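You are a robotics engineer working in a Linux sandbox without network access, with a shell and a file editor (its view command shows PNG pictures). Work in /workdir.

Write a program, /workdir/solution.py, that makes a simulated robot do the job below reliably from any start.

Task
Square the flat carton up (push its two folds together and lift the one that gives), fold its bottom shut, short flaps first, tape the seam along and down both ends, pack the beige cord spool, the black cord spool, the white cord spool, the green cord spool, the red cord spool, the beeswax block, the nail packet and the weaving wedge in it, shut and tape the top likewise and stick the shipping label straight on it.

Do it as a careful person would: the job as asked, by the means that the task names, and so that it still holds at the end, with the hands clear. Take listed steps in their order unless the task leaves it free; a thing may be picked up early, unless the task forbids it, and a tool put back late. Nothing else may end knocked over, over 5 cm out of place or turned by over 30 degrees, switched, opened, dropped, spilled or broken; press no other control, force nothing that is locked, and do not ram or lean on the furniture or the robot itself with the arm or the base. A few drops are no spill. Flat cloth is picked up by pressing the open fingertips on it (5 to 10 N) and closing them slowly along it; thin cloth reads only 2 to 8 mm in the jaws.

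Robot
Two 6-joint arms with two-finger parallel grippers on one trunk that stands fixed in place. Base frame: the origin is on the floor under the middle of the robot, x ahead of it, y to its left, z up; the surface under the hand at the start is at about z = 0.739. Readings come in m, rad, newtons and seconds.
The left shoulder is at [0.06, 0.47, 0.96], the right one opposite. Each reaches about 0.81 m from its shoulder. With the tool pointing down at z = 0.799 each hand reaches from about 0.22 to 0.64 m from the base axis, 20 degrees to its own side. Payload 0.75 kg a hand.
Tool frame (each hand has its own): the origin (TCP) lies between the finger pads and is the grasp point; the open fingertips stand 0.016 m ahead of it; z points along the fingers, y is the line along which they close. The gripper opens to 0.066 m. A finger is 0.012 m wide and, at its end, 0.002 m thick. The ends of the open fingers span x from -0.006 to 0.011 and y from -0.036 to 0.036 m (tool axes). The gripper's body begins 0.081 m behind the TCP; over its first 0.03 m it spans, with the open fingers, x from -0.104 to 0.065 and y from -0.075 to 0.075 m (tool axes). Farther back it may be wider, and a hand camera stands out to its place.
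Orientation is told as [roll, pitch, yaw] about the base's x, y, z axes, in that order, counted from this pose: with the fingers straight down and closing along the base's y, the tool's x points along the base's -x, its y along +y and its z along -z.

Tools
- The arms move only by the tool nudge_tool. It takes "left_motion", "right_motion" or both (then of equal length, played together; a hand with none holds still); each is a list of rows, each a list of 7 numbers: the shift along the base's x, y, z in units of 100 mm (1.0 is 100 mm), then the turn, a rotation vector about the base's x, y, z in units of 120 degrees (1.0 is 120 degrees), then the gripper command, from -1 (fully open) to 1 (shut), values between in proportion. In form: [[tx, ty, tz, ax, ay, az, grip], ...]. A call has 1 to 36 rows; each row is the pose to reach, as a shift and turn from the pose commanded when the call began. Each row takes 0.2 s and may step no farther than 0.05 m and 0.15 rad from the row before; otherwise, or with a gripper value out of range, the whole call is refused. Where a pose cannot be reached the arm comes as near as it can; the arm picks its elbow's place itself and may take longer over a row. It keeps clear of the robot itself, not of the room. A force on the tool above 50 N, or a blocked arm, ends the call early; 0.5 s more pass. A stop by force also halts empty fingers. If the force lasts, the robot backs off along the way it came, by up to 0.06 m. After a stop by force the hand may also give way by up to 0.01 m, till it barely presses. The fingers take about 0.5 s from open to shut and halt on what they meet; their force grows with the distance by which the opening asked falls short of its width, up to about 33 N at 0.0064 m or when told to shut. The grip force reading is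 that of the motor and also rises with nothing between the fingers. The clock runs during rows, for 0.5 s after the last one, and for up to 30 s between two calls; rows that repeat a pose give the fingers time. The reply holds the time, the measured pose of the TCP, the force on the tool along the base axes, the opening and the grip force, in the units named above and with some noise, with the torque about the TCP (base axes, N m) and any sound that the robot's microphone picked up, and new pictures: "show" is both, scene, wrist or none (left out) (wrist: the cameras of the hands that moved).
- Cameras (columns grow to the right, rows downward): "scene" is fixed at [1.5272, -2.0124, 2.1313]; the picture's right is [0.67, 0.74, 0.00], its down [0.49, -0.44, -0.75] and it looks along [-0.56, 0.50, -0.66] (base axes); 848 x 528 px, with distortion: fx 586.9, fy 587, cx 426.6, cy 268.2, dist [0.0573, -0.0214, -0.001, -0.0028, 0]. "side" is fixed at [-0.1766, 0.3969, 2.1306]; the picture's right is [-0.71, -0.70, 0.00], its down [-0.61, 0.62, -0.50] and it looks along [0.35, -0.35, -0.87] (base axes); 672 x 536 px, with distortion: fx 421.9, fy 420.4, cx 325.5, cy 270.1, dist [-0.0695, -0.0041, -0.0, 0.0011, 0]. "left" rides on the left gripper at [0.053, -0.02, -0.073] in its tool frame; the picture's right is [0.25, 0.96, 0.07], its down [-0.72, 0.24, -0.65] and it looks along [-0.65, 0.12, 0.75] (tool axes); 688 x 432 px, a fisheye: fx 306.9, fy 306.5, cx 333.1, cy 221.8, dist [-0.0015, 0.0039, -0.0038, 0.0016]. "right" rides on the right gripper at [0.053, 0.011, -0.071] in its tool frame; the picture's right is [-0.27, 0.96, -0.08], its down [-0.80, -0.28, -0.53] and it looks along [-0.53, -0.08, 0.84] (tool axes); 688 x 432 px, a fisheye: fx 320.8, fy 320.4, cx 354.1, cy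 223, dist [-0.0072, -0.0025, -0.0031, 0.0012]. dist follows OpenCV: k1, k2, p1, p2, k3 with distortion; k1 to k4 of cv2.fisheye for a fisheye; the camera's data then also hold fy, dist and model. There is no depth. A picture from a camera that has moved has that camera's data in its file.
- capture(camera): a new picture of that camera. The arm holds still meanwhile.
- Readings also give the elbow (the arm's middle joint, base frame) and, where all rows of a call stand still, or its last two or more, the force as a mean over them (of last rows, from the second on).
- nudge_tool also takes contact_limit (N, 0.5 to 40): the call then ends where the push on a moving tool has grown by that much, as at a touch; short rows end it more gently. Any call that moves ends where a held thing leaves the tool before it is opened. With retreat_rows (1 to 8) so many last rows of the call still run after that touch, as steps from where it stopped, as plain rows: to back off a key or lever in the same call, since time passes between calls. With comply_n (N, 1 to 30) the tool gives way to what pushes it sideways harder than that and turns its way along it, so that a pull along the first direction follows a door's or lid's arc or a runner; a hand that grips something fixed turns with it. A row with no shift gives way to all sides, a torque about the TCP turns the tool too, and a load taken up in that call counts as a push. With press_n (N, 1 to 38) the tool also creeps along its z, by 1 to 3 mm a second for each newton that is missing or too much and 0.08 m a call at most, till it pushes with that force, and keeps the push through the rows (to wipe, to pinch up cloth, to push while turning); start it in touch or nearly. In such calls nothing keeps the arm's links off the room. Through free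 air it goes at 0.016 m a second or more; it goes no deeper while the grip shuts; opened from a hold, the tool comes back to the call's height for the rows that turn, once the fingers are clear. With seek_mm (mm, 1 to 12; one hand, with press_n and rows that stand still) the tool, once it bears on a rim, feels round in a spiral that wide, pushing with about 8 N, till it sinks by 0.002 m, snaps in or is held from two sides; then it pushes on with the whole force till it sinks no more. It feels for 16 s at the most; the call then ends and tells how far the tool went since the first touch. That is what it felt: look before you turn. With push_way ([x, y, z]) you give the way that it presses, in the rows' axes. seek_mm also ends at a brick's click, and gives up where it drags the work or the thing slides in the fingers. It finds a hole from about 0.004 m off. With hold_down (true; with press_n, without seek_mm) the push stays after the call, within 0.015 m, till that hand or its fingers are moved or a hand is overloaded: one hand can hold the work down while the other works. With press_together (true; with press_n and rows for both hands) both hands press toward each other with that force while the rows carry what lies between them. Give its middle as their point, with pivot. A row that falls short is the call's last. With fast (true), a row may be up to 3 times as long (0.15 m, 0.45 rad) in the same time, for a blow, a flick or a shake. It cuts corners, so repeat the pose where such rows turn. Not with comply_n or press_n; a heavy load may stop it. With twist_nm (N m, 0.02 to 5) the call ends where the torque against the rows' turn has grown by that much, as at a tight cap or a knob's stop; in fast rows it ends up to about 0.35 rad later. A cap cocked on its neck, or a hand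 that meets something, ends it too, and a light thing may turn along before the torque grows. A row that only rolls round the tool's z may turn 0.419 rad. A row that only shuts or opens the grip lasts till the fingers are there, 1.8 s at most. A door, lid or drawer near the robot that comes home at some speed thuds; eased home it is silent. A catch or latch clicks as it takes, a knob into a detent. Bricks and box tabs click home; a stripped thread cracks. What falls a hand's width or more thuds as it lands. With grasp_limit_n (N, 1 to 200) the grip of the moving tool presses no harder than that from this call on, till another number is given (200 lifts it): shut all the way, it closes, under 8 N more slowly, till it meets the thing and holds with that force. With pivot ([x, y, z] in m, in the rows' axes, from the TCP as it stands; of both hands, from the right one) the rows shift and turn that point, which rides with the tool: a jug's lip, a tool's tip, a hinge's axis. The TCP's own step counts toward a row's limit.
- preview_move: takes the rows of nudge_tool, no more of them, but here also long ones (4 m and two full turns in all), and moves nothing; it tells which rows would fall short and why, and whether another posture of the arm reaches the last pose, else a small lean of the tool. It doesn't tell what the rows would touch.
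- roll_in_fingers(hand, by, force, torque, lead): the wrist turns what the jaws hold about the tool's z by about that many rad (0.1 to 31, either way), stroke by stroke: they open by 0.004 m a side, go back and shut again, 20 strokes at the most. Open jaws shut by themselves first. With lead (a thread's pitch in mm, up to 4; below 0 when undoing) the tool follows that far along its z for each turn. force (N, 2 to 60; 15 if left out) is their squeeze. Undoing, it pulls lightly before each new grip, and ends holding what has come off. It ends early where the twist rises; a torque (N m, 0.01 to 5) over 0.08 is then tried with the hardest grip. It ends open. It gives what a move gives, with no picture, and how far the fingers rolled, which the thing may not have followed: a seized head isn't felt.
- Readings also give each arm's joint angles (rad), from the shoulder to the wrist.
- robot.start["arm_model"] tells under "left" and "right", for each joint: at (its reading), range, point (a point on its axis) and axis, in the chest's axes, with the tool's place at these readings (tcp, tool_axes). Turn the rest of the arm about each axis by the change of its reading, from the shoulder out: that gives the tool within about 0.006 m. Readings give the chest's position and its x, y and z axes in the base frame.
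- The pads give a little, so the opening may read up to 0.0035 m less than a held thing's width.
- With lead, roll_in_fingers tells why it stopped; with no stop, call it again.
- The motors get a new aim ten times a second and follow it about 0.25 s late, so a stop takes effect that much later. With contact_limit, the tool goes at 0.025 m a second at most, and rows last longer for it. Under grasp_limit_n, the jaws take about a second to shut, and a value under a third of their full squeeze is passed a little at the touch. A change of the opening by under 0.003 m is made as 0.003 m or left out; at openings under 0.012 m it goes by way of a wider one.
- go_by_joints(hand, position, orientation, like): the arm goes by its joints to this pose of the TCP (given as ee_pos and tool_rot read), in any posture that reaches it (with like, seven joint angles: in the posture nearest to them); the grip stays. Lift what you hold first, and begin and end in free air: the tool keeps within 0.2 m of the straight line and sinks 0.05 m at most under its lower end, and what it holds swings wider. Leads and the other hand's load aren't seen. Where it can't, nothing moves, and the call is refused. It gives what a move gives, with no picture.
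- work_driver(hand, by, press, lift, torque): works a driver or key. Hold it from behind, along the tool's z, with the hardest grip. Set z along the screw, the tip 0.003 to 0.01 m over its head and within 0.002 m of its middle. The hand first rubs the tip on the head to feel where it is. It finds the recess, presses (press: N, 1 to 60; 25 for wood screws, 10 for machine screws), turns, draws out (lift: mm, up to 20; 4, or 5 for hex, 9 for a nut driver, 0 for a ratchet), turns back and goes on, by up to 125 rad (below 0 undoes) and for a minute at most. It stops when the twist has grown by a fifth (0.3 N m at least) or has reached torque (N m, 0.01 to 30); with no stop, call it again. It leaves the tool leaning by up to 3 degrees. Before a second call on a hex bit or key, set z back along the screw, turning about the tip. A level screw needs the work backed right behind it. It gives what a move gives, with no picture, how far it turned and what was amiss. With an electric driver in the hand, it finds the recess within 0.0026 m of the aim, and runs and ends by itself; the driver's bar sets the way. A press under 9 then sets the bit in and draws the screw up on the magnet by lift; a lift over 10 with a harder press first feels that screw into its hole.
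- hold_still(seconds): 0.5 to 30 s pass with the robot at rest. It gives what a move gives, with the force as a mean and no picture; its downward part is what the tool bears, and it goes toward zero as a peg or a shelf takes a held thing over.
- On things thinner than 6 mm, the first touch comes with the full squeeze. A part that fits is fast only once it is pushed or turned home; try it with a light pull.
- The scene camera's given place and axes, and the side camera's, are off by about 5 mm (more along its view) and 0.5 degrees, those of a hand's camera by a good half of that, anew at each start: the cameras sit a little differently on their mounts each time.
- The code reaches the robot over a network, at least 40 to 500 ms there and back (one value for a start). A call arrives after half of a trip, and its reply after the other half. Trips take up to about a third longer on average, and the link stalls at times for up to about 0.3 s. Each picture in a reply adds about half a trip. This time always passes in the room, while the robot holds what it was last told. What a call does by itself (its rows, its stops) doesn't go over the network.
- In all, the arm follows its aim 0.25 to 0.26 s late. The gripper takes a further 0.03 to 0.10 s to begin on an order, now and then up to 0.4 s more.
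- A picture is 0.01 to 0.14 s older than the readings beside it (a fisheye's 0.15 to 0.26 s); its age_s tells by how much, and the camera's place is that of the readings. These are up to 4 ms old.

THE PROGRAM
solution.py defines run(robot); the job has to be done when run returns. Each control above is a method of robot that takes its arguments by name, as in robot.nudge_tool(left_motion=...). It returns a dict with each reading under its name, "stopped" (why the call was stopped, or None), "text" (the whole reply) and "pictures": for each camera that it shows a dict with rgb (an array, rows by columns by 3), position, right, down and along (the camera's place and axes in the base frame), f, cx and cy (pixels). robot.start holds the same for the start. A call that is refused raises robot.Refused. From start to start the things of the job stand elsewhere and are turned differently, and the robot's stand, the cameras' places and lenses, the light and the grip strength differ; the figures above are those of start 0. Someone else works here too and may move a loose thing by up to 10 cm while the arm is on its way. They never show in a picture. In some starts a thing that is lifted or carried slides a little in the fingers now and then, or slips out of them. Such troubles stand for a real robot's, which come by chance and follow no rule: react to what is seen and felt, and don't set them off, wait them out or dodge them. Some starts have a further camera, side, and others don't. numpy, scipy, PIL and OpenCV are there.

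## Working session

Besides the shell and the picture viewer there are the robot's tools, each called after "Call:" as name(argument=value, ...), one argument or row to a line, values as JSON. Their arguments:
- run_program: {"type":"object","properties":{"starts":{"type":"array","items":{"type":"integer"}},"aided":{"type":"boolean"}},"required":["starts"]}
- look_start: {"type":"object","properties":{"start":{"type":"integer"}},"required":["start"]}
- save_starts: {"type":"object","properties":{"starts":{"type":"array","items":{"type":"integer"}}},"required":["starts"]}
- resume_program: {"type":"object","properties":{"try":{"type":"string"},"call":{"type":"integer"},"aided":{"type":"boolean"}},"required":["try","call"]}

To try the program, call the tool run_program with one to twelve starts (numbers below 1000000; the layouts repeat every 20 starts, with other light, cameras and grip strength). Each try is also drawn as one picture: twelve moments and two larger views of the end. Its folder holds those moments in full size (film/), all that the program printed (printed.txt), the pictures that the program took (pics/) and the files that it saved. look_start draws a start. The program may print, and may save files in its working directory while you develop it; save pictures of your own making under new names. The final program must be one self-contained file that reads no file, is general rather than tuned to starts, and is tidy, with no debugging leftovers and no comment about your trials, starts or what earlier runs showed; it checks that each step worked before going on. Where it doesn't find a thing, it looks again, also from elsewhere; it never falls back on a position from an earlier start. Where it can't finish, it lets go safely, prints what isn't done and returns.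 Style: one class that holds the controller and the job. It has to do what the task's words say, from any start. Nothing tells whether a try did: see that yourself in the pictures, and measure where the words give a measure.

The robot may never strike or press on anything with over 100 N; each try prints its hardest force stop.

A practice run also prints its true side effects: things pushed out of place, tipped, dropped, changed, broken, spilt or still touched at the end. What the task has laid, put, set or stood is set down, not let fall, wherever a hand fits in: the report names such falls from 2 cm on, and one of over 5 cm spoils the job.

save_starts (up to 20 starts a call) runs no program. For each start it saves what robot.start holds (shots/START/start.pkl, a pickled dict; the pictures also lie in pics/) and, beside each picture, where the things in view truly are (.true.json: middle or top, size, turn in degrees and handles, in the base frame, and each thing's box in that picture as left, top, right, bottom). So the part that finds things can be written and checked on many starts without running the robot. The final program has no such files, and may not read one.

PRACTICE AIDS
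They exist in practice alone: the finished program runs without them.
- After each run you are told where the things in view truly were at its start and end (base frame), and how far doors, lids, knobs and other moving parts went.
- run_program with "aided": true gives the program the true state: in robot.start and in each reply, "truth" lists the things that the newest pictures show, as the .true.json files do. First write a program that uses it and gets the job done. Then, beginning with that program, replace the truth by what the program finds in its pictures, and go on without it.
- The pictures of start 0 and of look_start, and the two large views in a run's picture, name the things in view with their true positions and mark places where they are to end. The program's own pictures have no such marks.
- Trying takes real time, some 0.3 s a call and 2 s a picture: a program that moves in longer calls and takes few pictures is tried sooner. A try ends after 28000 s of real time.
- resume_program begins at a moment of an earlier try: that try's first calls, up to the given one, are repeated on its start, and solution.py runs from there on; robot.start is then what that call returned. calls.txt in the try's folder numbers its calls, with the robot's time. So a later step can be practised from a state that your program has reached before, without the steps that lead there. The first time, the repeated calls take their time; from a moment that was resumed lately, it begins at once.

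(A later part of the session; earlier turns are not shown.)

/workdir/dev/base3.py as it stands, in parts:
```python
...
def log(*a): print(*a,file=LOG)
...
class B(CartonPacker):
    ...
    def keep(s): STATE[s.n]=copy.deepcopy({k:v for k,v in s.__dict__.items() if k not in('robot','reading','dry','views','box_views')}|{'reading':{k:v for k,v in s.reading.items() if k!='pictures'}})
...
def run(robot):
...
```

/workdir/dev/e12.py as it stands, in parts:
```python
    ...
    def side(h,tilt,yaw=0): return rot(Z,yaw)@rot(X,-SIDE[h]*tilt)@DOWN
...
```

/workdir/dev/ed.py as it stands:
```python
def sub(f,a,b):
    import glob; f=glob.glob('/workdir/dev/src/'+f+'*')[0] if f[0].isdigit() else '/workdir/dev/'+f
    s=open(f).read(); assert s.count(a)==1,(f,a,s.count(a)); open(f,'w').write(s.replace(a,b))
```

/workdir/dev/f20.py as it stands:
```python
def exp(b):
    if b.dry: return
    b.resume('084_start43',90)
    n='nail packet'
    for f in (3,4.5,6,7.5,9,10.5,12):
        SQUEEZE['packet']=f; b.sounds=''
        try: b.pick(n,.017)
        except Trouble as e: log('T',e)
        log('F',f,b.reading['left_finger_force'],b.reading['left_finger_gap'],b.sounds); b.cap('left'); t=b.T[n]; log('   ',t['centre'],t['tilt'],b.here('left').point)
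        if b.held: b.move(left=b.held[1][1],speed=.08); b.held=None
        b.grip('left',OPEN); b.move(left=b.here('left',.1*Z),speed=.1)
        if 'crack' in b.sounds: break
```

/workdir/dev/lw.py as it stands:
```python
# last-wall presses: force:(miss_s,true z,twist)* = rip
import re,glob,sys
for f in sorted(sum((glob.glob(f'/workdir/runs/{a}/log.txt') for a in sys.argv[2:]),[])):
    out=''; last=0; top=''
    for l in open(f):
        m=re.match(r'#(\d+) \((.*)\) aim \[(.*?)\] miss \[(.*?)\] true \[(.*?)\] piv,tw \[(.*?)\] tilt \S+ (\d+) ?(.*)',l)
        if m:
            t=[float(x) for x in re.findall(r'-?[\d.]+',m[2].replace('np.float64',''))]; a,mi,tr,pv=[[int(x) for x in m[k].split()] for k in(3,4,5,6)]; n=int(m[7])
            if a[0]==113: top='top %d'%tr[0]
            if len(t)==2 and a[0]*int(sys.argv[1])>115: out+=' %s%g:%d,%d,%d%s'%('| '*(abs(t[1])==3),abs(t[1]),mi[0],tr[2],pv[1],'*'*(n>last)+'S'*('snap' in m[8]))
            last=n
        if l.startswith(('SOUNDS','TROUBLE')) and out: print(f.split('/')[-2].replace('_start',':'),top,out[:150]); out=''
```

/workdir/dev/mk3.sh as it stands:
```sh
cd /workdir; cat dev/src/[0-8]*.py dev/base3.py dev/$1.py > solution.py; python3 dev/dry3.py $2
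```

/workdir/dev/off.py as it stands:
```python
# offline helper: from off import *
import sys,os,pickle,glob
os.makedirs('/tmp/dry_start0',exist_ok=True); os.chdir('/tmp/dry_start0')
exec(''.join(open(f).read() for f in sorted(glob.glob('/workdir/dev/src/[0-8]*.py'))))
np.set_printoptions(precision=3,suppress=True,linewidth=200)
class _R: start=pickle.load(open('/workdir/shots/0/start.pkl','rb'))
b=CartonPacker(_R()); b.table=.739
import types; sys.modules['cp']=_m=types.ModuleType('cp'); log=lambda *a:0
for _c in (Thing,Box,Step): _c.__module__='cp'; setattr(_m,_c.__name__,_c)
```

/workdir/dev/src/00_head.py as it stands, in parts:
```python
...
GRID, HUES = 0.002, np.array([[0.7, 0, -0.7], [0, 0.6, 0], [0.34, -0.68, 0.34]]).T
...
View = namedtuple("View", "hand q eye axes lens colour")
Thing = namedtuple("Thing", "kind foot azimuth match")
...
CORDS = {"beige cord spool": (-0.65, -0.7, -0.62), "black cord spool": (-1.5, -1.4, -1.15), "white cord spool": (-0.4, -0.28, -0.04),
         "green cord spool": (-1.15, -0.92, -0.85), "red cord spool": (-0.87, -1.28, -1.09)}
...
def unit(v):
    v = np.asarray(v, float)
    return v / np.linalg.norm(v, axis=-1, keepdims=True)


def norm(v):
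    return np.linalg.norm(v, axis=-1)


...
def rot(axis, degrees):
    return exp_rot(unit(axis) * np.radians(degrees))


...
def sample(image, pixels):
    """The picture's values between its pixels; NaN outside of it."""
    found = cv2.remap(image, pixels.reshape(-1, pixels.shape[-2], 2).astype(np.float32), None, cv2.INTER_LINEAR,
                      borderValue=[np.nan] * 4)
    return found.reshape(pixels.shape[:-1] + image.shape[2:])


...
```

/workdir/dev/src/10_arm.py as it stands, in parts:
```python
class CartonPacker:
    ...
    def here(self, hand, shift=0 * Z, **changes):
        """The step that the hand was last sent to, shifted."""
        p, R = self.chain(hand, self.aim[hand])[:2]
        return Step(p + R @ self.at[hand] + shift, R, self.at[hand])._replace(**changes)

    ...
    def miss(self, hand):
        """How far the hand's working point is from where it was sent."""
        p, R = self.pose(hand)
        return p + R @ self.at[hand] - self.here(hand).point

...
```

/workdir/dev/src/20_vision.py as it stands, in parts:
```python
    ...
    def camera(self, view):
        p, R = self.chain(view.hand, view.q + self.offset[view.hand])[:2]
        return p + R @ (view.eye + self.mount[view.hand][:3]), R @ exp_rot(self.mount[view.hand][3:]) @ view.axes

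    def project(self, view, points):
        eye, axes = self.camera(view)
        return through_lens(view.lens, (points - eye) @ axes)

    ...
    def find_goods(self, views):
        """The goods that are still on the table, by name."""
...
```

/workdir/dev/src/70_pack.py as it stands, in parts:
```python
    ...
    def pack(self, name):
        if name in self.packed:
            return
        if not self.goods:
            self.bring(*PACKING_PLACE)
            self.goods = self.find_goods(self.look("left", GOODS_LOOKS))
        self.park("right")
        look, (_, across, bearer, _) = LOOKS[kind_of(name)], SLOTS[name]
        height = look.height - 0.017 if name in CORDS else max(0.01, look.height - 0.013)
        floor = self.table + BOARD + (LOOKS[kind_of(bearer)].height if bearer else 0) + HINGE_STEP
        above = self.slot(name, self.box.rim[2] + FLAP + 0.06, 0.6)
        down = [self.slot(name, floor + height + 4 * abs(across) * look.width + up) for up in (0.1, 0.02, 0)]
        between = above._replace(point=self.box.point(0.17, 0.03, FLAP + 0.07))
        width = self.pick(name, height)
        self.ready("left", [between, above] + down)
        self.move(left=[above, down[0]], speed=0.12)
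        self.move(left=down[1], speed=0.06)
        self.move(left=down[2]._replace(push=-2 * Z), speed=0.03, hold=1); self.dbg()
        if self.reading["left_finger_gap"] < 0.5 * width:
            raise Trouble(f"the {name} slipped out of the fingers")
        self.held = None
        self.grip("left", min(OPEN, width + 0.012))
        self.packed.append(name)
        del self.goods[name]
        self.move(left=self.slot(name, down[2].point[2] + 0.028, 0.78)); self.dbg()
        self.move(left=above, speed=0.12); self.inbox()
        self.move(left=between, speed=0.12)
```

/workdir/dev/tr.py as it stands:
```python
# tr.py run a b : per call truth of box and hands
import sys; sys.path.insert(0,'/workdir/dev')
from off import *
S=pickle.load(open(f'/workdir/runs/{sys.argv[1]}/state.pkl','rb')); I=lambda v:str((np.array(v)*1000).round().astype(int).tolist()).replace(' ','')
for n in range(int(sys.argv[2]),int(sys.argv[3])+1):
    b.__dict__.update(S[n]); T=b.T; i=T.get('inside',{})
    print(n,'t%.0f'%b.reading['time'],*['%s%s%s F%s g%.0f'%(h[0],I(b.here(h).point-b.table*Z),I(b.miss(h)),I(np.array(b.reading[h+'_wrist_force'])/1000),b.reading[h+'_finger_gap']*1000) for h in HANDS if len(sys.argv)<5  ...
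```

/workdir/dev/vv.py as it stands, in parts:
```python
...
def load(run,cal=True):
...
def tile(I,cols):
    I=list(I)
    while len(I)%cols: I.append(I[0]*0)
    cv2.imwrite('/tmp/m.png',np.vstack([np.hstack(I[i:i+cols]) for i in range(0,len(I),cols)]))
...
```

Call:
resume_program(
  try="084_start43",
  call=90,
  aided=true,
)

```text
start 43: the program ran to its end; ended at 324 s after 55 calls; force stops 0; side effects: mo nails broken; picture: runs/086_start43/film.png
truly, at the start (base frame, m): flat carton middle [0.458, 0.104, 0.744], turned -97.0 degrees; beige cord spool middle [0.557, 0.399, 0.763], turned -100.0 degrees; flat carton inside top [0.414, 0.11, 0.831], turned -97.0 degrees; black cord spool middle [0.459, 0.385, 0.763], turned -62.0 degrees; white cord spool middle [0.329, 0.388, 0.763], turned 26.0 degrees; green cord spool middle [0.421, 0.277, 0.763], turned 36.0 degrees; red cord spool middle [0.537, 0.479, 0.763], turned 126.0 degrees; beeswax block middle [0.622, 0.322, 0.754], turned 97.0 degrees; nail packet middle [0.423, 0.511, 0.758], turned 27.0 degrees; weaving wedge middle [0.517, 0.281, 0.753], turned 91.0 degrees; shipping label middle [0.635, -0.277, 0.818], turned -101.0 degrees; flat carton back bottom flap middle [0.343, -0.052, 0.754], turned to 0.0 degrees (shut 90.0, open 0.0); flat carton back wall middle [0.436, -0.064, 0.754], turned to 178.0 degrees (shut 90.0, open 0.0); flat carton front bottom flap middle [0.365, 0.116, 0.744], turned to 0.0 degrees (shut 90.0, open 0.0); flat carton left bottom flap middle [0.373, 0.15, 0.751], turned to 0.0 degrees (shut 90.0, open 0.0); flat carton left wall middle [0.462, 0.139, 0.751], turned to 2.0 degrees (shut 90.0, open 0.0)
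truly, at the end (base frame, m): flat carton middle [0.458, 0.104, 0.744], turned -97.0 degrees; beige cord spool middle [0.557, 0.399, 0.763], turned -100.0 degrees; flat carton inside top [0.414, 0.11, 0.831], turned -97.0 degrees; black cord spool middle [0.459, 0.385, 0.763], turned -62.0 degrees; white cord spool middle [0.329, 0.388, 0.763], turned 26.0 degrees; green cord spool middle [0.421, 0.277, 0.763], turned 36.0 degrees; red cord spool middle [0.537, 0.479, 0.763], turned 126.0 degrees; beeswax block middle [0.622, 0.322, 0.754], turned 97.0 degrees; nail packet middle [0.428, 0.508, 0.758], turned 26.0 degrees; weaving wedge middle [0.517, 0.281, 0.753], turned 91.0 degrees; shipping label middle [0.635, -0.277, 0.818], turned -101.0 degrees; red tape gun middle [0.509, -0.402, 0.771], turned -37.0 degrees; flat carton left bottom flap middle [0.373, 0.15, 0.751], turned to 0.0 degrees (shut 90.0, open 0.0); flat carton left wall middle [0.462, 0.139, 0.751], turned to 2.0 degrees (shut 90.0, open 0.0); flat carton front bottom flap middle [0.365, 0.116, 0.744], turned to 0.0 degrees (shut 90.0, open 0.0); flat carton left top flap middle [0.551, 0.128, 0.751], turned to 0.0 degrees (shut 90.0, open 0.0)
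truly, parts that move: flat carton back bottom flap turns from 90 (shut) to 0 (open) degrees: 0 at the start, 0 to 0 on the way, 0 at the end; flat carton back wall turns from 90 (shut) to 0 (open) degrees: 178 at the start, 178 to 178 on the way, 178 at the end; flat carton front bottom flap turns from 90 (shut) to 0 (open) degrees: 0 at the start, 0 to 0 on the way, 0 at the end; flat carton left bottom flap turns from 90 (shut) to 0 (open) degrees: 0 at the start, 0 to 0 on the way, 0 at the end; flat carton left wall turns from 90 (shut) to 0 (open) degrees: 2 at the start, 2 to 2 on the way, 2 at the end; flat carton back top flap turns from 90 (shut) to 0 (open) degrees: 0 at the start, 0 to 0 on the way, 0 at the end; flat carton front top flap turns from 90 (shut) to 0 (open) degrees: 0 at the start, 0 to 0 on the way, 0 at the end; flat carton left top flap turns from 90 (shut) to 0 (open) degrees: 0 at the start, 0 to 0 on the way, 0 at the end
```

```bash
cd /workdir; grep -v '^nail\|^width' runs/086*/log.txt | cut -c1-150
```

```text
F 3 2.4 0.0461 
    [0.425, 0.507, 0.86] 0 [0.424 0.508 0.859]
F 4.5 3.6 0.0447 
    [0.426, 0.507, 0.859] 1 [0.424 0.508 0.859]
F 6 5.1 0.0444 
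    [0.426, 0.507, 0.863] 1 [0.424 0.508 0.859]
F 7.5 4.9 0.0444 
    [0.424, 0.507, 0.86] 0 [0.424 0.508 0.859]
   TEXT #141: heard: crack
F 9 7.3 0.0412  crack
    [0.426, 0.509, 0.86] 0 [0.424 0.508 0.859]
END 145
```

```bash
cd /workdir; python3 - <<'E'
import sys; sys.path.insert(0,'/workdir/dev')
from ed import sub
sub('70','SQUEEZE.get(good.kind, 12)','SQUEEZE[good.kind]')
sub('00','SQUEEZE = {"spool": 20, "packet": 6}','SQUEEZE = {"spool": 20, "block": 7, "packet": 5, "wedge": 12}')
E
sh dev/mk3.sh f19 0; cat > /tmp/w.py <<'E'
import sys; sys.path.insert(0,'/workdir/dev')
from vv import *
class R: start=pickle.load(open('/workdir/shots/0/start.pkl','rb'))
b=CartonPacker(R()); D=[]; I=[]
for run,b.offset,b.mount,b.table,b.flat,vs,T in pickle.load(open('/tmp/gw.pkl','rb')):
    vs=[View(*v) for v in vs]; G=[g for n,g in b.find_goods(vs).items() if n in CORDS]
    G=[min(G,key=lambda g:norm(T[n]['centre'][:2]-g.foot[:2])) for n in CORDS]; D.append([tuple(g) for g in G])
    if run[-2:] in('21','32','33','31'):
        for g in G:
            for v in sorted(vs,key=lambda v:unit(b.camera(v)[0]-g.foot)[2]+np.nan_to_num(0*sample(v.colour,b.project(v,g.foot[None])).sum(),nan=9))[:2]:
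                c=b.project(v,g.foot+.02*Z); sc=norm(b.camera(v)[0]-g.foot)*4; M=np.array([[sc,0,48-sc*c[0]],[0,sc,48-sc*c[1]]]); im=np.uint8(np.nan_to_num(cv2.warpAffine(v.colour,M,(96,96))))[...,::-1].copy()
                ring=np.array([rot(Z,a)@unit((b.camera(v)[0]-g.foot)*[1,1,0]) for a in range(-40,41,20)])
                for u,w in (b.project(v,g.foot+.021*ring+.013*Z)*sc+M[:,2]).astype(int): im[w%96,u%96]=(0,255,0)
                I.append(im)
pickle.dump(D,open('/tmp/sp.pkl','wb')); tile(I,10)
E
python3 /tmp/w.py
```

```text
dry END 0
```

View /tmp/m.png

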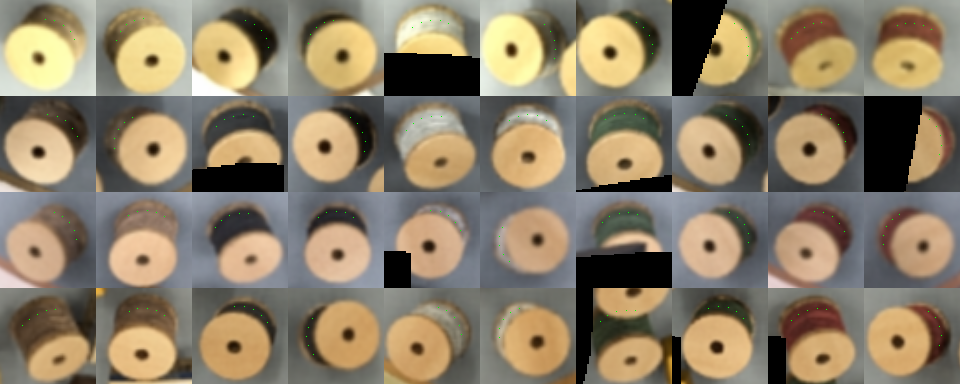

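```bash
cd /workdir; cat > /tmp/w.py <<'E'
import sys,warnings; sys.path.insert(0,'/workdir/dev'); warnings.simplefilter('ignore')
from vv import *
from itertools import permutations
class R: start=pickle.load(open('/workdir/shots/0/start.pkl','rb'))
b=CartonPacker(R()); D=[]
for (run,b.offset,b.mount,b.table,b.flat,vs,T),G in zip(pickle.load(open('/tmp/gw.pkl','rb')),pickle.load(open('/tmp/sp.pkl','rb'))):
    vs=[View(*v) for v in vs]; C=[]; E=[]
    for g in map(Thing._make,G):
        C.append([]); E.append([])
        for v in vs:
            tw=b.camera(v)[0]-g.foot; ring=np.array([rot(Z,a)@unit(tw*[1,1,0]) for a in range(-40,41,10)])
            C[-1].append(np.log(sample(v.colour,b.project(v,g.foot+np.array([.021*ring+.013*Z,.016*ring+.043*Z])))+8)); E[-1].append(norm(tw[:2])/tw[2])
    D.append((run[9:],np.array(C),np.array(E)))
def feat(C,E,mode,th):
    c=np.median(C[:,:,0],2); w=np.nanmedian(C[:,:,1].reshape(-1,3),0); E=np.where(np.isnan(c[...,0]),0,E); ok=E>=np.minimum(th,E.max(1,keepdims=True)); c=np.where(ok[...,None],c-w,np.nan)
    return {'max':lambda:np.array([x[np.nanargmax(x.sum(1))] for x in c]),'med':lambda:np.nanmedian(c,1),'mean':lambda:np.log(np.nanmean(np.exp(c),1)),'side':lambda:c[range(5),E.argmax(1)]}[mode]()
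P=np.array(list(permutations(range(5))))
for mode in('max','med','mean','side'):
  for th in(.3,.45,.6):
    F=np.array([feat(C,E,mode,th) for r,C,E in D]); mu=np.median(F,0); r=F-mu; r=(r-r.mean(1,keepdims=True)).reshape(-1,3); o=[]
    for W in(HUES,np.linalg.cholesky(np.linalg.inv(np.cov(r.T))),HUES*[1,.4,2]):
        m=[]
        for f in F: c=(norm((f[:,None]-mu)@W)**2)[range(5),P].sum(1); m.append(c[1:].min()-c[0])
        o.append((np.sort(m)[:2]/np.median(m)).round(2))
    print(mode,th,*o)
    if (mode,th)==('mean',.45): keep=mu,np.std(r@HUES,0)
print(keep[0].round(2).tolist(),keep[1])
E
python3 /tmp/w.py
```

```text
max 0.3 [-3.21 -1.49] [-1.34 -0.3 ] [-0.62 -0.6 ]
max 0.45 [-3.96 -1.33] [-0.3  -0.05] [-0.53 -0.03]
max 0.6 [-3.5  -1.24] [-0.3  -0.07] [-0.51  0.01]
med 0.3 [0.15 0.47] [0.61 0.65] [0.56 0.74]
med 0.45 [-1.11  0.65] [-0.22  0.57] [0.11 0.66]
med 0.6 [-3.21 -1.35] [-0.25 -0.11] [-0.39  0.  ]
mean 0.3 [-0.33 -0.23] [0.25 0.33] [0.47 0.51]
mean 0.45 [-1.23 -0.3 ] [-0.1  0.2] [0.07 0.35]
mean 0.6 [-3.21 -1.35] [-0.28 -0.09] [-0.42  0.  ]
side 0.3 [-4.85 -1.48] [-0.36  0.01] [-0.58  0.05]
side 0.45 [-4.85 -1.48] [-0.36  0.01] [-0.58  0.05]
side 0.6 [-4.85 -1.48] [-0.36  0.01] [-0.58  0.05]
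[[-0.6499999761581421, -0.6700000166893005, -0.6000000238418579], [-1.5299999713897705, -1.350000023841858, -1.0700000524520874], [-0.3499999940395355, -0.2199999988079071, 0.029999999329447746], [-1.2000000476837158, -0.8700000047683716, -0.8600000143051147], [-0.8100000023841858, -1.2100000381469727, -1.0099999904632568]] [0.05  0.118 0.032]
```

```bash
cd /workdir; cat > /tmp/e.py <<'E'
import sys; sys.path.insert(0,'/workdir/dev')
from ed import sub
sub('20','from the views that see it most from the side."""\n        colours = []','from the views that see it from the side."""\n        cords, woods = [], []')
sub('20','''            if not colours or norm(toward[:2]) > 0.45 * toward[2]:
                colours.extend((cord - wood)[(cord - wood).sum(1) < 0.3])
        return np.median(colours, 0) if colours else np.full(3, -0.8)''','''            woods.extend(wood[np.isfinite(wood[:, 0])])
            if np.isfinite(cord).all() and (not cords or norm(toward[:2]) > 0.3 * toward[2]):
                cords.append(np.median(cord, 0))
        return np.median(cords, 0) - np.median(woods, 0) if cords and woods else np.full(3, -0.8)''')
sub('20','@ HUES) ** 2 for spool','@ HUES * [1, 0.4, 2]) ** 2 for spool')
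sub('00','(-0.65, -0.7, -0.62), "black cord spool": (-1.5, -1.4, -1.15), "white cord spool": (-0.4, -0.28, -0.04)','(-0.68, -0.7, -0.62), "black cord spool": (-1.55, -1.38, -1.1), "white cord spool": (-0.38, -0.25, 0)')
sub('00','(-1.15, -0.92, -0.85), "red cord spool": (-0.87, -1.28, -1.09)','(-1.22, -0.9, -0.88), "red cord spool": (-0.84, -1.25, -1.05)')
E
python3 /tmp/e.py; python3 dev/gw.py | tr '\n' ';'; sh dev/mk3.sh f19 0
```

```text
11 87 86 90 84 86/42 89/36 85/43 68/38;2 81 90 90 94 88/35 71/38 82/45 80/52;7 67 79 80 58 76/33 86/46 75/41 71/39;20 86 80 89 71 79/42 87/47 73/46 76/47;21 79 83 83 90 79/43 94/40 76/59 89/56;23 90 95 85 91 82/39 79/52 87/49 77/34;24 79 89 89 90 81/33 54/43 83/50 74/58;26 83 77 89 89 82/42 82/41 79/55 69/41;28 90 85 89 83 74/39 82/44 82/39 79/42;29 89 90 84 79 85/39 92/38 80/44 78/53;30 81 88 75 84 79/39 87/42 67/44 78/50;31 83 86 90 85 87/41 92/44 87/47 79/46;32 86 92 92 92 83/47 89/41 80/46 86/37;33 81 90 90 92 93/38 86/43 78/39 70/41;34 84 83 92 84 88/37 77/50 86/43 56/46;dry END 0
```

Call:
run_program(
  starts=[42,45,46,47],
  aided=true,
)

```text
start 42: the program ran to its end; ended at 2660 s after 1098 calls; force stops 0; side effects: none; picture: runs/087_start42/film.png
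truly, at the start (base frame, m): flat carton middle [0.433, 0.137, 0.74], turned -85.0 degrees; beige cord spool middle [0.271, 0.438, 0.76], turned -102.0 degrees; flat carton inside top [0.389, 0.133, 0.827], turned -85.0 degrees; black cord spool middle [0.302, 0.352, 0.76], turned -36.0 degrees; white cord spool middle [0.383, 0.455, 0.76], turned 33.0 degrees; green cord spool middle [0.412, 0.342, 0.76], turned 84.0 degrees; red cord spool middle [0.45, 0.45, 0.76], turned 97.0 degrees; beeswax block middle [0.571, 0.39, 0.75], turned 93.0 degrees; nail packet middle [0.496, 0.368, 0.754], turned 106.0 degrees; weaving wedge middle [0.524, 0.504, 0.748], turned -103.0 degrees; shipping label middle [0.616, -0.234, 0.813], turned -85.0 degrees; flat carton back bottom flap middle [0.354, -0.04, 0.75], turned to 0.0 degrees (shut 90.0, open 0.0); flat carton front bottom flap middle [0.34, 0.129, 0.74], turned to 0.0 degrees (shut 90.0, open 0.0); flat carton back wall middle [0.448, -0.032, 0.75], turned to 178.0 degrees (shut 90.0, open 0.0); flat carton left bottom flap middle [0.341, 0.164, 0.747], turned to 0.0 degrees (shut 90.0, open 0.0); flat carton left wall middle [0.43, 0.172, 0.747], turned to 2.0 degrees (shut 90.0, open 0.0)
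truly, at the end (base frame, m): flat carton middle [0.43, 0.102, 0.791], turned -33.0 degrees; beige cord spool middle [0.429, -0.049, 0.768], turned 161.0 degrees; flat carton inside top [0.383, 0.029, 0.746], turned -33.0 degrees; black cord spool middle [0.479, 0.026, 0.768], turned -78.0 degrees; white cord spool middle [0.286, 0.044, 0.768], turned 3.0 degrees; green cord spool middle [0.336, 0.114, 0.768], turned 62.0 degrees; red cord spool middle [0.399, 0.078, 0.766], turned 78.0 degrees; beeswax block middle [0.419, 0.013, 0.757], turned 146.0 degrees; nail packet middle [0.354, -0.005, 0.76], turned 147.0 degrees; weaving wedge middle [0.358, -0.007, 0.785], turned 148.0 degrees; shipping label middle [0.616, -0.234, 0.813], turned -85.0 degrees; red tape gun middle [0.479, -0.363, 0.767], turned 21.0 degrees
truly, parts that move: flat carton back bottom flap turns from 90 (shut) to 0 (open) degrees: 0 at the start, 0 to 90.3 on the way, 90 at the end; flat carton front bottom flap turns from 90 (shut) to 0 (open) degrees: 0 at the start, 0 to 90.3 on the way, 90 at the end; flat carton back wall turns from 90 (shut) to 0 (open) degrees: 178 at the start, 45 to 178 on the way, 90.3 at the end; flat carton left bottom flap turns from 90 (shut) to 0 (open) degrees: 0 at the start, 0 to 106.6 on the way, 89.7 at the end; flat carton left wall turns from 90 (shut) to 0 (open) degrees: 2 at the start, 2 to 135 on the way, 89.7 at the end; flat carton right bottom flap turns from 90 (shut) to 0 (open) degrees: -0 at the start, -0 to 91.2 on the way, 89.7 at the end; flat carton back top flap turns from 90 (shut) to 0 (open) degrees: 0 at the start, 0 to 90.3 on the way, 90.1 at the end; flat carton front top flap turns from 90 (shut) to 0 (open) degrees: 0 at the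 start, -1.4 to 90.3 on the way, 90.1 at the end

start 45: the program ran to its end; ended at 1741 s after 695 calls; force stops 0; side effects: none; picture: runs/087_start45/film.png
truly, at the start (base frame, m): flat carton middle [0.446, 0.099, 0.738], turned -93.0 degrees; beige cord spool middle [0.321, 0.315, 0.758], turned -113.0 degrees; flat carton inside top [0.401, 0.101, 0.825], turned -93.0 degrees; black cord spool middle [0.41, 0.344, 0.758], turned -51.0 degrees; white cord spool middle [0.437, 0.405, 0.758], turned -8.0 degrees; green cord spool middle [0.336, 0.425, 0.758], turned 80.0 degrees; red cord spool middle [0.534, 0.445, 0.758], turned 127.0 degrees; beeswax block middle [0.634, 0.436, 0.749], turned -79.0 degrees; nail packet middle [0.541, 0.336, 0.751], turned -75.0 degrees; weaving wedge middle [0.604, 0.311, 0.746], turned -87.0 degrees; shipping label middle [0.576, -0.293, 0.811], turned -93.0 degrees; flat carton back bottom flap middle [0.343, -0.066, 0.748], turned to 0.0 degrees (shut 90.0, open 0.0); flat carton front bottom flap middle [0.352, 0.103, 0.738], turned to 0.0 degrees (shut 90.0, open 0.0); flat carton left bottom flap middle [0.357, 0.138, 0.745], turned to 0.0 degrees (shut 90.0, open 0.0); flat carton right bottom flap middle [0.345, -0.101, 0.741], turned to -0.0 degrees (shut 90.0, open 0.0); flat carton back wall middle [0.437, -0.071, 0.748], turned to 178.0 degrees (shut 90.0, open 0.0)
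truly, at the end (base frame, m): beige cord spool middle [0.38, -0.112, 0.765], turned -131.0 degrees; flat carton inside top [0.393, -0.023, 0.744], turned -70.0 degrees; black cord spool middle [0.463, -0.089, 0.765], turned -140.0 degrees; white cord spool middle [0.322, 0.052, 0.765], turned -69.0 degrees; green cord spool middle [0.406, 0.075, 0.765], turned 22.0 degrees; red cord spool middle [0.44, 0.004, 0.761], turned 62.0 degrees; beeswax block middle [0.413, -0.057, 0.756], turned -73.0 degrees; nail packet middle [0.356, -0.028, 0.756], turned -75.0 degrees; weaving wedge middle [0.356, -0.035, 0.78], turned -72.0 degrees; shipping label middle [0.357, -0.043, 0.842], turned 21.0 degrees; flat carton back top flap middle [0.352, -0.038, 0.839], turned to 90.2 degrees (shut 90.0, open 0.0); flat carton left top flap middle [0.365, 0.05, 0.835], turned to 89.9 degrees (shut 90.0, open 0.0); flat carton right top flap middle [0.42, -0.097, 0.835], turned to 89.9 degrees (shut 90.0, open 0.0); flat carton left wall middle [0.351, 0.091, 0.788], turned to 90.0 degrees (shut 90.0, open 0.0); flat carton back wall middle [0.311, -0.053, 0.788], turned to 90.0 degrees (shut 90.0, open 0.0); flat carton front top flap middle [0.434, -0.008, 0.839], turned to 90.1 degrees (shut 90.0, open 0.0)
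truly, parts that move: flat carton back bottom flap turns from 90 (shut) to 0 (open) degrees: 0 at the start, 0 to 90.3 on the way, 90 at the end; flat carton front bottom flap turns from 90 (shut) to 0 (open) degrees: 0 at the start, 0 to 90.3 on the way, 90 at the end; flat carton left bottom flap turns from 90 (shut) to 0 (open) degrees: 0 at the start, 0 to 101.3 on the way, 89.7 at the end; flat carton right bottom flap turns from 90 (shut) to 0 (open) degrees: -0 at the start, -0 to 97.5 on the way, 89.7 at the end; flat carton back wall turns from 90 (shut) to 0 (open) degrees: 178 at the start, 45 to 178 on the way, 90 at the end; flat carton left wall turns from 90 (shut) to 0 (open) degrees: 2 at the start, 2 to 135 on the way, 90 at the end; flat carton back top flap turns from 90 (shut) to 0 (open) degrees: 0 at the start, 0 to 90.3 on the way, 90.2 at the end; flat carton front top flap turns from 90 (shut) to 0 (open) degrees: 0 at the start, 0 to 90.3 on the way, 90.1 at the end

start 46: the program ran to its end; ended at 2772 s after 1080 calls; force stops 0; side effects: none; picture: runs/087_start46/film.png
truly, at the start (base frame, m): flat carton middle [0.43, 0.1, 0.745], turned -98.0 degrees; beige cord spool middle [0.445, 0.257, 0.766], turned -73.0 degrees; flat carton inside top [0.386, 0.106, 0.832], turned -98.0 degrees; black cord spool middle [0.634, 0.379, 0.766], turned -57.0 degrees; white cord spool middle [0.326, 0.384, 0.766], turned -23.0 degrees; green cord spool middle [0.354, 0.302, 0.766], turned 70.0 degrees; red cord spool middle [0.39, 0.479, 0.766], turned 118.0 degrees; beeswax block middle [0.536, 0.261, 0.755], turned -103.0 degrees; nail packet middle [0.502, 0.405, 0.759], turned -1.0 degrees; weaving wedge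 middle [0.615, 0.241, 0.754], turned -91.0 degrees; shipping label middle [0.483, -0.301, 0.818], turned -101.0 degrees; flat carton back bottom flap middle [0.314, -0.056, 0.755], turned to 0.0 degrees (shut 90.0, open 0.0); flat carton front bottom flap middle [0.337, 0.113, 0.745], turned to 0.0 degrees (shut 90.0, open 0.0); flat carton left bottom flap middle [0.345, 0.147, 0.752], turned to 0.0 degrees (shut 90.0, open 0.0); flat carton back wall middle [0.407, -0.068, 0.755], turned to 178.0 degrees (shut 90.0, open 0.0); flat carton left wall middle [0.434, 0.135, 0.752], turned to 2.0 degrees (shut 90.0, open 0.0)
truly, at the end (base frame, m): flat carton middle [0.434, 0.097, 0.796], turned -34.0 degrees; beige cord spool middle [0.423, -0.065, 0.775], turned -48.0 degrees; flat carton inside top [0.386, 0.025, 0.751], turned -34.0 degrees; black cord spool middle [0.481, 0.011, 0.773], turned -69.0 degrees; white cord spool middle [0.29, 0.04, 0.773], turned -12.0 degrees; green cord spool middle [0.343, 0.108, 0.773], turned 44.0 degrees; red cord spool middle [0.406, 0.079, 0.771], turned 77.0 degrees; beeswax block middle [0.422, 0.005, 0.762], turned 147.0 degrees; nail packet middle [0.361, -0.01, 0.764], turned -35.0 degrees; weaving wedge middle [0.368, -0.017, 0.79], turned -35.0 degrees; shipping label middle [0.484, -0.301, 0.818], turned -101.0 degrees; red tape gun middle [0.507, -0.454, 0.772], turned -27.0 degrees; label feeder middle [0.509, -0.306, 0.781], turned -101.0 degrees
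truly, parts that move: flat carton back bottom flap turns from 90 (shut) to 0 (open) degrees: 0 at the start, 0 to 90.3 on the way, 90 at the end; flat carton front bottom flap turns from 90 (shut) to 0 (open) degrees: 0 at the start, 0 to 90.3 on the way, 90 at the end; flat carton left bottom flap turns from 90 (shut) to 0 (open) degrees: 0 at the start, 0 to 97.2 on the way, 89.7 at the end; flat carton back wall turns from 90 (shut) to 0 (open) degrees: 178 at the start, 45 to 178 on the way, 90.6 at the end; flat carton left wall turns from 90 (shut) to 0 (open) degrees: 2 at the start, 2 to 135 on the way, 89.5 at the end; flat carton right bottom flap turns from 90 (shut) to 0 (open) degrees: -0 at the start, -0 to 97.2 on the way, 89.7 at the end; flat carton back top flap turns from 90 (shut) to 0 (open) degrees: 0 at the start, 0 to 90.3 on the way, 90.1 at the end; flat carton front top flap turns from 90 (shut) to 0 (open) degrees: 0 at the start, 0 to 90.3 on the way, 90.1 at the end

start 47: the program ran to its end; ended at 1817 s after 759 calls; force stops 1, the hardest at 51 N; side effects: none; picture: runs/087_start47/film.png
truly, at the start (base frame, m): flat carton middle [0.447, 0.066, 0.745], turned -96.0 degrees; beige cord spool middle [0.379, 0.359, 0.765], turned -93.0 degrees; flat carton inside top [0.403, 0.071, 0.831], turned -96.0 degrees; black cord spool middle [0.476, 0.272, 0.765], turned -45.0 degrees; white cord spool middle [0.536, 0.366, 0.765], turned -4.0 degrees; green cord spool middle [0.334, 0.305, 0.765], turned 31.0 degrees; red cord spool middle [0.453, 0.342, 0.765], turned 115.0 degrees; beeswax block middle [0.568, 0.27, 0.754], turned -69.0 degrees; nail packet middle [0.666, 0.356, 0.757], turned -61.0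 degrees; weaving wedge middle [0.636, 0.19, 0.753], turned -95.0 degrees; shipping label middle [0.557, -0.332, 0.818], turned -96.0 degrees; flat carton back bottom flap middle [0.336, -0.093, 0.755], turned to 0.0 degrees (shut 90.0, open 0.0); flat carton front bottom flap middle [0.354, 0.076, 0.745], turned to 0.0 degrees (shut 90.0, open 0.0); flat carton left bottom flap middle [0.361, 0.11, 0.752], turned to 0.0 degrees (shut 90.0, open 0.0); flat carton back wall middle [0.43, -0.103, 0.755], turned to 178.0 degrees (shut 90.0, open 0.0); flat carton right bottom flap middle [0.337, -0.129, 0.748], turned to -0.0 degrees (shut 90.0, open 0.0)
truly, at the end (base frame, m): flat carton middle [0.435, 0.105, 0.795], turned -61.0 degrees; beige cord spool middle [0.358, -0.032, 0.772], turned 158.0 degrees; flat carton inside top [0.359, 0.063, 0.751], turned -61.0 degrees; black cord spool middle [0.442, 0.014, 0.772], turned -27.0 degrees; white cord spool middle [0.282, 0.119, 0.772], turned -22.0 degrees; green cord spool middle [0.358, 0.166, 0.772], turned -22.0 degrees; red cord spool middle [0.403, 0.106, 0.77], turned 70.0 degrees; beeswax block middle [0.386, 0.03, 0.761], turned -63.0 degrees; nail packet middle [0.32, 0.046, 0.762], turned -65.0 degrees; weaving wedge middle [0.605, 0.19, 0.753], turned -88.0 degrees; shipping label middle [0.557, -0.332, 0.818], turned -96.0 degrees; red tape gun middle [0.402, -0.439, 0.772], turned 3.0 degrees; flat carton left top flap middle [0.301, 0.168, 0.885], turned to 1.1 degrees (shut 90.0, open 0.0); label feeder middle [0.583, -0.335, 0.78], turned -96.0 degrees; flat carton left wall middle [0.3, 0.169, 0.795], turned to 89.6 degrees (shut 90.0, open 0.0); flat carton front top flap middle [0.436, 0.105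, 0.889], turned to -0.9 degrees (shut 90.0, open 0.0)
truly, parts that move: flat carton back bottom flap turns from 90 (shut) to 0 (open) degrees: 0 at the start, 0 to 90.3 on the way, 90 at the end; flat carton front bottom flap turns from 90 (shut) to 0 (open) degrees: 0 at the start, 0 to 90.3 on the way, 90 at the end; flat carton left bottom flap turns from 90 (shut) to 0 (open) degrees: 0 at the start, 0 to 99.3 on the way, 89.7 at the end; flat carton back wall turns from 90 (shut) to 0 (open) degrees: 178 at the start, 45 to 178 on the way, 90.4 at the end; flat carton right bottom flap turns from 90 (shut) to 0 (open) degrees: -0 at the start, -0 to 97.8 on the way, 89.7 at the end; flat carton left wall turns from 90 (shut) to 0 (open) degrees: 2 at the start, 2 to 135 on the way, 89.6 at the end; flat carton back top flap turns from 90 (shut) to 0 (open) degrees: 0 at the start, 0 to 0.7 on the way, 0.7 at the end; flat carton front top flap turns from 90 (shut) to 0 (open) degrees: 0 at the start, -3.8 to 0.8 on the way, -0.9 at the end
```

```bash
cd /workdir; cat > dev/r.sh <<'E'
# r.sh run : troubles, tapes and label of each start
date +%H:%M; for f in /workdir/runs/$1_*/log.txt; do echo $f | sed 's/.*_start//; s/.log.txt//'; grep -E 'TROUBLE|FAIL|^on |heard' $f | sed -E "s/[(),']//g; s/; the commanded.*//; s/the readings are.*//" | cut -c1-170; done; python3 /workdir/dev/tc.py "$1*" | sed -E 's/.*\]\] //' | awk '{printf "%s:%s ",$1,$NF}'; echo
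E
sh dev/r.sh 087; python3 dev/lw.py 1 '087*'
```

```text
02:54
42
TROUBLE #339 [pack 1221 pick 1181] Troublethe beige cord spool is not where it was
TROUBLE #473 [pack 1221 pick 1186] Troublethe fingers missed the beeswax block
TROUBLE #523 [pack 1221 pick 1186] Troublethe fingers missed the beeswax block
TROUBLE #573 [pack 1221 pick 1186] Troublethe fingers missed the beeswax block
TROUBLE #802 [tape 1144 tape_seam 1121 lay_tape 1092] Troublethe tape does not stick to the wall
TROUBLE #887 [tape 1144 tape_seam 1121 lay_tape 1092] Troublethe tape does not stick to the wall
TROUBLE #972 [tape 1144 tape_seam 1121 lay_tape 1092] Troublethe tape does not stick to the wall
TROUBLE #1075 [tape 1144 tape_seam 1121 lay_tape 1092] Troublethe tape does not stick to the wall
45
on [ 0.007 -0.013 -0.001  0.125] 0.9056603773584906
46
TROUBLE #251 [tape 1144 tape_seam 1121 lay_tape 1081] Troublethe tape does not stick to the wall
TROUBLE #456 [pack 1221 pick 1181] Troublethe beige cord spool is not where it was
TROUBLE #774 [tape 1144 tape_seam 1121 lay_tape 1094] Troublethe tape does not stick to the wall
TROUBLE #860 [tape 1144 tape_seam 1121 lay_tape 1092] Troublethe tape does not stick to the wall
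TROUBLE #967 [tape 1144 tape_seam 1121 lay_tape 1094] Troublethe tape does not stick to the wall
TROUBLE #1057 [tape 1144 tape_seam 1121 lay_tape 1094] Troublethe tape does not stick to the wall
47
TROUBLE #451 [pack 1221 pick 1181] Troublethe nail packet is not where it was
TROUBLE #507 [pack 1225 move 423 play 407] Troublestopped in row 5 left hand: the held thing left the tool
TROUBLE #513 [withdraw 1309 put_back 1198 move 423] Troublestopped in row 11 left hand: the held thing left the tool
TROUBLE #599 [pack 1221 pick 1186] Troublethe fingers missed the weaving wedge
TROUBLE #649 [pack 1221 pick 1184 grip 485] Troublestopped in row 1 left hand: the force on the tool passed its limit at 51 N 
TROUBLE #699 [pack 1221 pick 1186] Troublethe fingers missed the weaving wedge
TROUBLE #749 [pack 1221 pick 1186] Troublethe fingers missed the weaving wedge
42:True 45:True 45:True 46:True 47:True 
087:42 top 100  | 3:0,-7,-1 5:0,-7,-1* | 3:1,-28,-1 5:0,-27,-1* 5:1,-29,-1 5:2,-27,-2 5:2,-27,-1 5:3,-28,-1 5:4,-27,-1 5:4,-26,0S
087:42 top 100  | 3:0,-4,-1 5:-8,4,-1 6.5:-8,3,-1 7.5:-44,10,-1 8.5:-45,9,-1 10:-53,10,-1 11:-58,9,-1
087:42 top 101  | 3:-4,-5,-1 5:-9,5,-1 6.5:-38,11,-1 7.5:-39,10,-1 8.5:-45,9,-1 10:-53,10,-1 11:-56,11,-2
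087:42 top 102  | 3:-6,-4,-1 5:-23,11,-2 6.5:-33,8,-1 7.5:-40,8,-1 8.5:-44,9,-1 10:-54,11,-2 11:-56,9,-1
087:42 top 100  | 3:-5,-4,-1 5:-27,10,-1 6.5:-36,9,-1 7.5:-41,11,-2 8.5:-44,11,-2 10:-54,11,-2 11:-57,10,-1
087:45 top 96  | 3:0,-13,-1* 6.5:-2,-15,0 | 3:-2,-36,0 5:0,-38,1 6.5:-5,-44,3 7.5:-4,-45,6* 5:-1,-39,7 5:-1,-39,8 5:0,-38,8S
087:45 top 100  | 3:-2,-14,0 5:-1,-15,0 6.5:-4,-18,1* | 3:-1,-36,1 5:0,-37,1 6.5:-3,-42,3* 5:-3,-41,4 5:-3,-40,4 5:-2,-39,4S
087:46 top 137  | 3:-10,-27,0 5:-6,-34,2 6.5:-10,-40,6 7.5:-10,-44,11 8.5:-8,-44,17* | 3:19,-29,15* 6.5:9,-26,16 5:11,-31,18 5:10,-31,18 5:12,-31,18 5:12,-31,18 5:13
087:46 top 112  | 3:-8,-21,-1 5:-8,-34,3 6.5:-9,-37,8 7.5:-8,-39,13* | 3:13,-33,12 5:3,-30,12 6.5:4,-30,13 7.5:2,-31,14 8.5:1,-31,16 10:1,-33,21 11:4,-30,27
087:46 top 115  | 3:-10,-25,-1S 5:-9,-34,3S 6.5:-8,-38,7S 7.5:-9,-41,12S 8.5:-6,-40,16S 10:-4,-40,24S 11:1,-27,36S
087:46 top 108  | 3:-6,-19,0 5:-8,-30,4 6.5:-7,-32,8 7.5:-6,-34,13* | 3:11,-33,13 5:3,-27,12 6.5:4,-28,13 7.5:3,-28,13 8.5:0,-30,15 10:-1,-31,18 11:1,-30,24
087:46 top 112  | 3:-7,-19,-1S 5:-8,-33,4S 6.5:-8,-34,8S 7.5:-7,-36,13*S | 3:12,-32,12S 5:4,-30,13S 6.5:4,-28,12S 7.5:2,-32,14S 8.5:1,-31,16S 10:1,-31,21S 11:2,-28,2
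087:47 top 97  | 3:2,-10,-2 5:-1,-13,-1 6.5:-1,-10,-1 7.5:-2,-13,-1* | 3:-1,-32,-1 5:0,-34,-1* 5:0,-35,0 5:-2,-35,1 5:-2,-36,1S
```

```bash
cd /workdir; grep -A1 '^beeswax' runs/087_start42/log.txt | grep -v '^--' | cut -c1-120; python3 dev/tr.py 087_start42 472 473 l | cut -c1-60; grep -A1 '^weaving' runs/087_start47/log.txt| grep -v '^--' | cut -c1-120; cat > dev/th.py <<'E'
# th.py run name n... : truth of a thing and the left hand
import sys; sys.path.insert(0,'/workdir/dev')
from off import *
S=pickle.load(open(f'/workdir/runs/{sys.argv[1]}/state.pkl','rb')); I=lambda v:str((np.array(v)*1000).round().astype(int).tolist()).replace(' ','')
for n in map(int,sys.argv[3:]):
    b.__dict__.update(S[n]); t=b.T.get(sys.argv[2]); h=b.here('left'); r=b.reading
    print(n,I(h.point),I(b.miss('left')),'z',I(h.R[:,2]/10),'yaz%.0f'%np.degrees(np.arctan2(h.R[1,1],h.R[0,1])),'g%.0f/%.0f f%.0f'%(r['left_finger_gap']*1000,b.gap['left']*1000,r['left_finger_force']),'Fz%.0f'%r['left_wrist_force'][2],t and (I(t['centre']),I(t['size']),t['yaw'],t['tilt']))
E
python3 dev/th.py 087_start42 'beeswax block' 471 472 473 522 523 572 573 622 623; python3 dev/th.py 087_start47 'weaving wedge' 501 502 503 504 505 506 507 510 511 512 513 598 599 648 649 698 699 748 749
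```

```text
beeswax block [0.574 0.388 0.737] 0.73 [0.    0.002 0.   ] 0.75
width 0.0473
beeswax block [0.572 0.388 0.737] 0.73 [0.    0.002 0.   ] 0.76
width 0.0535
beeswax block [0.572 0.388 0.737] 0.73 [0.    0.002 0.   ] 0.76
width 0.0473
beeswax block [0.572 0.388 0.737] 0.74 [0.    0.002 0.   ] 0.76
width 0.0403
472 t1136 l[574,389,11][-1,2,0] F[-4,0,6] g57 [360,55,746] -
473 t1143 l[574,389,11][0,1,-1] F[-4,0,8] g47 [360,55,746] -
weaving wedge [0.642 0.19  0.743] 0.72 [ 0.004 -0.008  0.   ] 0.76
width 0.0498
weaving wedge [0.634 0.19  0.743] 0.75 [0.    0.006 0.   ] 0.62
   TEXT #649: stopped in row 1 (left hand): the force on the tool passed its limit at 51 N (the readings are from after 
weaving wedge [0.632 0.19  0.743] 0.76 [0.002 0.006 0.   ] 0.63
width 0.045
weaving wedge [0.626 0.19  0.743] 0.77 [0.    0.004 0.   ] 0.69
width 0.0427
471 [574,388,793] [-1,2,-2] z [2,-25,-97] yaz5 g58/58 f0 Fz1 ('[571,390,750]', '[64,39,23]', 93.0, 0)
472 [574,389,748] [-1,2,0] z [2,-25,-97] yaz5 g57/58 f0 Fz6 ('[571,390,750]', '[64,39,23]', 93.0, 0)
473 [574,389,748] [0,1,-1] z [2,-25,-97] yaz5 g47/0 f4 Fz8 ('[571,390,750]', '[64,39,23]', 93.0, 0)
522 [572,389,748] [0,0,0] z [2,-25,-97] yaz5 g57/58 f0 Fz5 ('[570,390,750]', '[64,39,23]', 93.0, 0)
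523 [572,389,748] [0,1,-1] z [2,-25,-97] yaz5 g54/0 f5 Fz7 ('[570,390,750]', '[64,39,23]', 93.0, 0)
572 [572,389,748] [0,1,0] z [2,-25,-97] yaz5 g57/58 f1 Fz5 ('[570,390,750]', '[64,39,23]', 93.0, 0)
573 [572,389,748] [0,1,-1] z [2,-25,-97] yaz5 g47/0 f6 Fz10 ('[570,390,750]', '[64,39,23]', 93.0, 0)
622 [572,389,748] [0,0,0] z [2,-25,-97] yaz5 g57/58 f0 Fz7 ('[569,390,750]', '[64,39,23]', 93.0, 0)
623 [572,389,748] [1,1,0] z [2,-25,-97] yaz5 g40/0 f5 Fz9 ('[569,390,750]', '[64,39,23]', 93.0, 0)
501 [727,276,760] [2,-2,4] z [54,-23,-81] yaz35 g54/0 f5 Fz5 ('[636,190,753]', '[87,27,20]', -95.0, 0)
502 [728,276,860] [-2,-2,-12] z [54,-23,-81] yaz35 g53/0 f4 Fz-3 ('[636,190,753]', '[87,27,20]', -95.0, 0)
503 [324,214,1017] [-1,1,-3] z [-13,-21,-97] yaz28 g53/0 f5 Fz0 ('[636,190,753]', '[87,27,20]', -95.0, 0)
504 [313,216,1003] [0,2,-3] z [-18,-18,-97] yaz28 g53/0 f4 Fz1 ('[636,190,753]', '[87,27,20]', -95.0, 0)
505 [330,35,875] [0,2,-1] z [-29,-30,-91] yaz28 g53/0 f5 Fz2 ('[636,190,753]', '[87,27,20]', -95.0, 0)
506 [330,35,795] [0,1,-1] z [-29,-30,-91] yaz28 g53/0 f5 Fz2 ('[636,190,753]', '[87,27,20]', -95.0, 0)
507 [330,35,775] [-1,-1,1] z [-29,-30,-91] yaz28 g50/0 f5 Fz0 ('[636,190,753]', '[87,27,20]', -95.0, 0)
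510 [329,34,776] [0,0,0] z [-30,-30,-91] yaz28 g50/0 f5 Fz4 ('[636,190,753]', '[87,27,20]', -95.0, 0)
511 [359,64,867] [-5,-2,-5] z [-30,-30,-91] yaz28 g50/0 f5 Fz-5 ('[636,190,753]', '[87,27,20]', -95.0, 0)
512 [728,276,860] [0,4,-1] z [54,-23,-81] yaz35 g50/0 f5 Fz2 ('[636,190,753]', '[87,27,20]', -95.0, 0)
513 [727,276,760] [3,3,6] z [54,-23,-81] yaz35 g48/0 f4 Fz2 ('[636,190,753]', '[87,27,20]', -95.0, 0)
598 [645,184,753] [-2,1,9] z [37,-8,-93] yaz-178 g57/55 f6 Fz26 ('[636,190,753]', '[87,27,20]', -95.0, 0)
599 [645,184,753] [-5,0,7] z [37,-8,-93] yaz-178 g50/0 f11 Fz29 ('[636,190,753]', '[87,27,20]', -95.0, 0)
648 [634,194,753] [-1,2,10] z [36,-27,-89] yaz2 g58/55 f6 Fz27 ('[628,190,753]', '[87,27,20]', -93.0, 0)
649 [634,194,753] [-2,4,10] z [36,-27,-89] yaz2 g50/0 f0 Fz-0 ('[625,190,753]', '[87,27,20]', -91.0, 0)
698 [633,194,753] [2,1,10] z [36,-27,-89] yaz2 g57/55 f5 Fz24 ('[625,190,753]', '[87,27,20]', -91.0, 0)
699 [633,194,753] [-4,0,7] z [36,-27,-89] yaz2 g45/0 f11 Fz30 ('[624,190,753]', '[87,27,20]', -90.0, 0)
748 [626,193,753] [0,1,7] z [24,-22,-94] yaz1 g57/55 f4 Fz18 ('[617,190,753]', '[87,27,20]', -88.0, 0)
749 [626,193,753] [-6,1,4] z [24,-22,-94] yaz1 g43/0 f11 Fz26 ('[612,190,753]', '[87,27,20]', -88.0, 0)
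```

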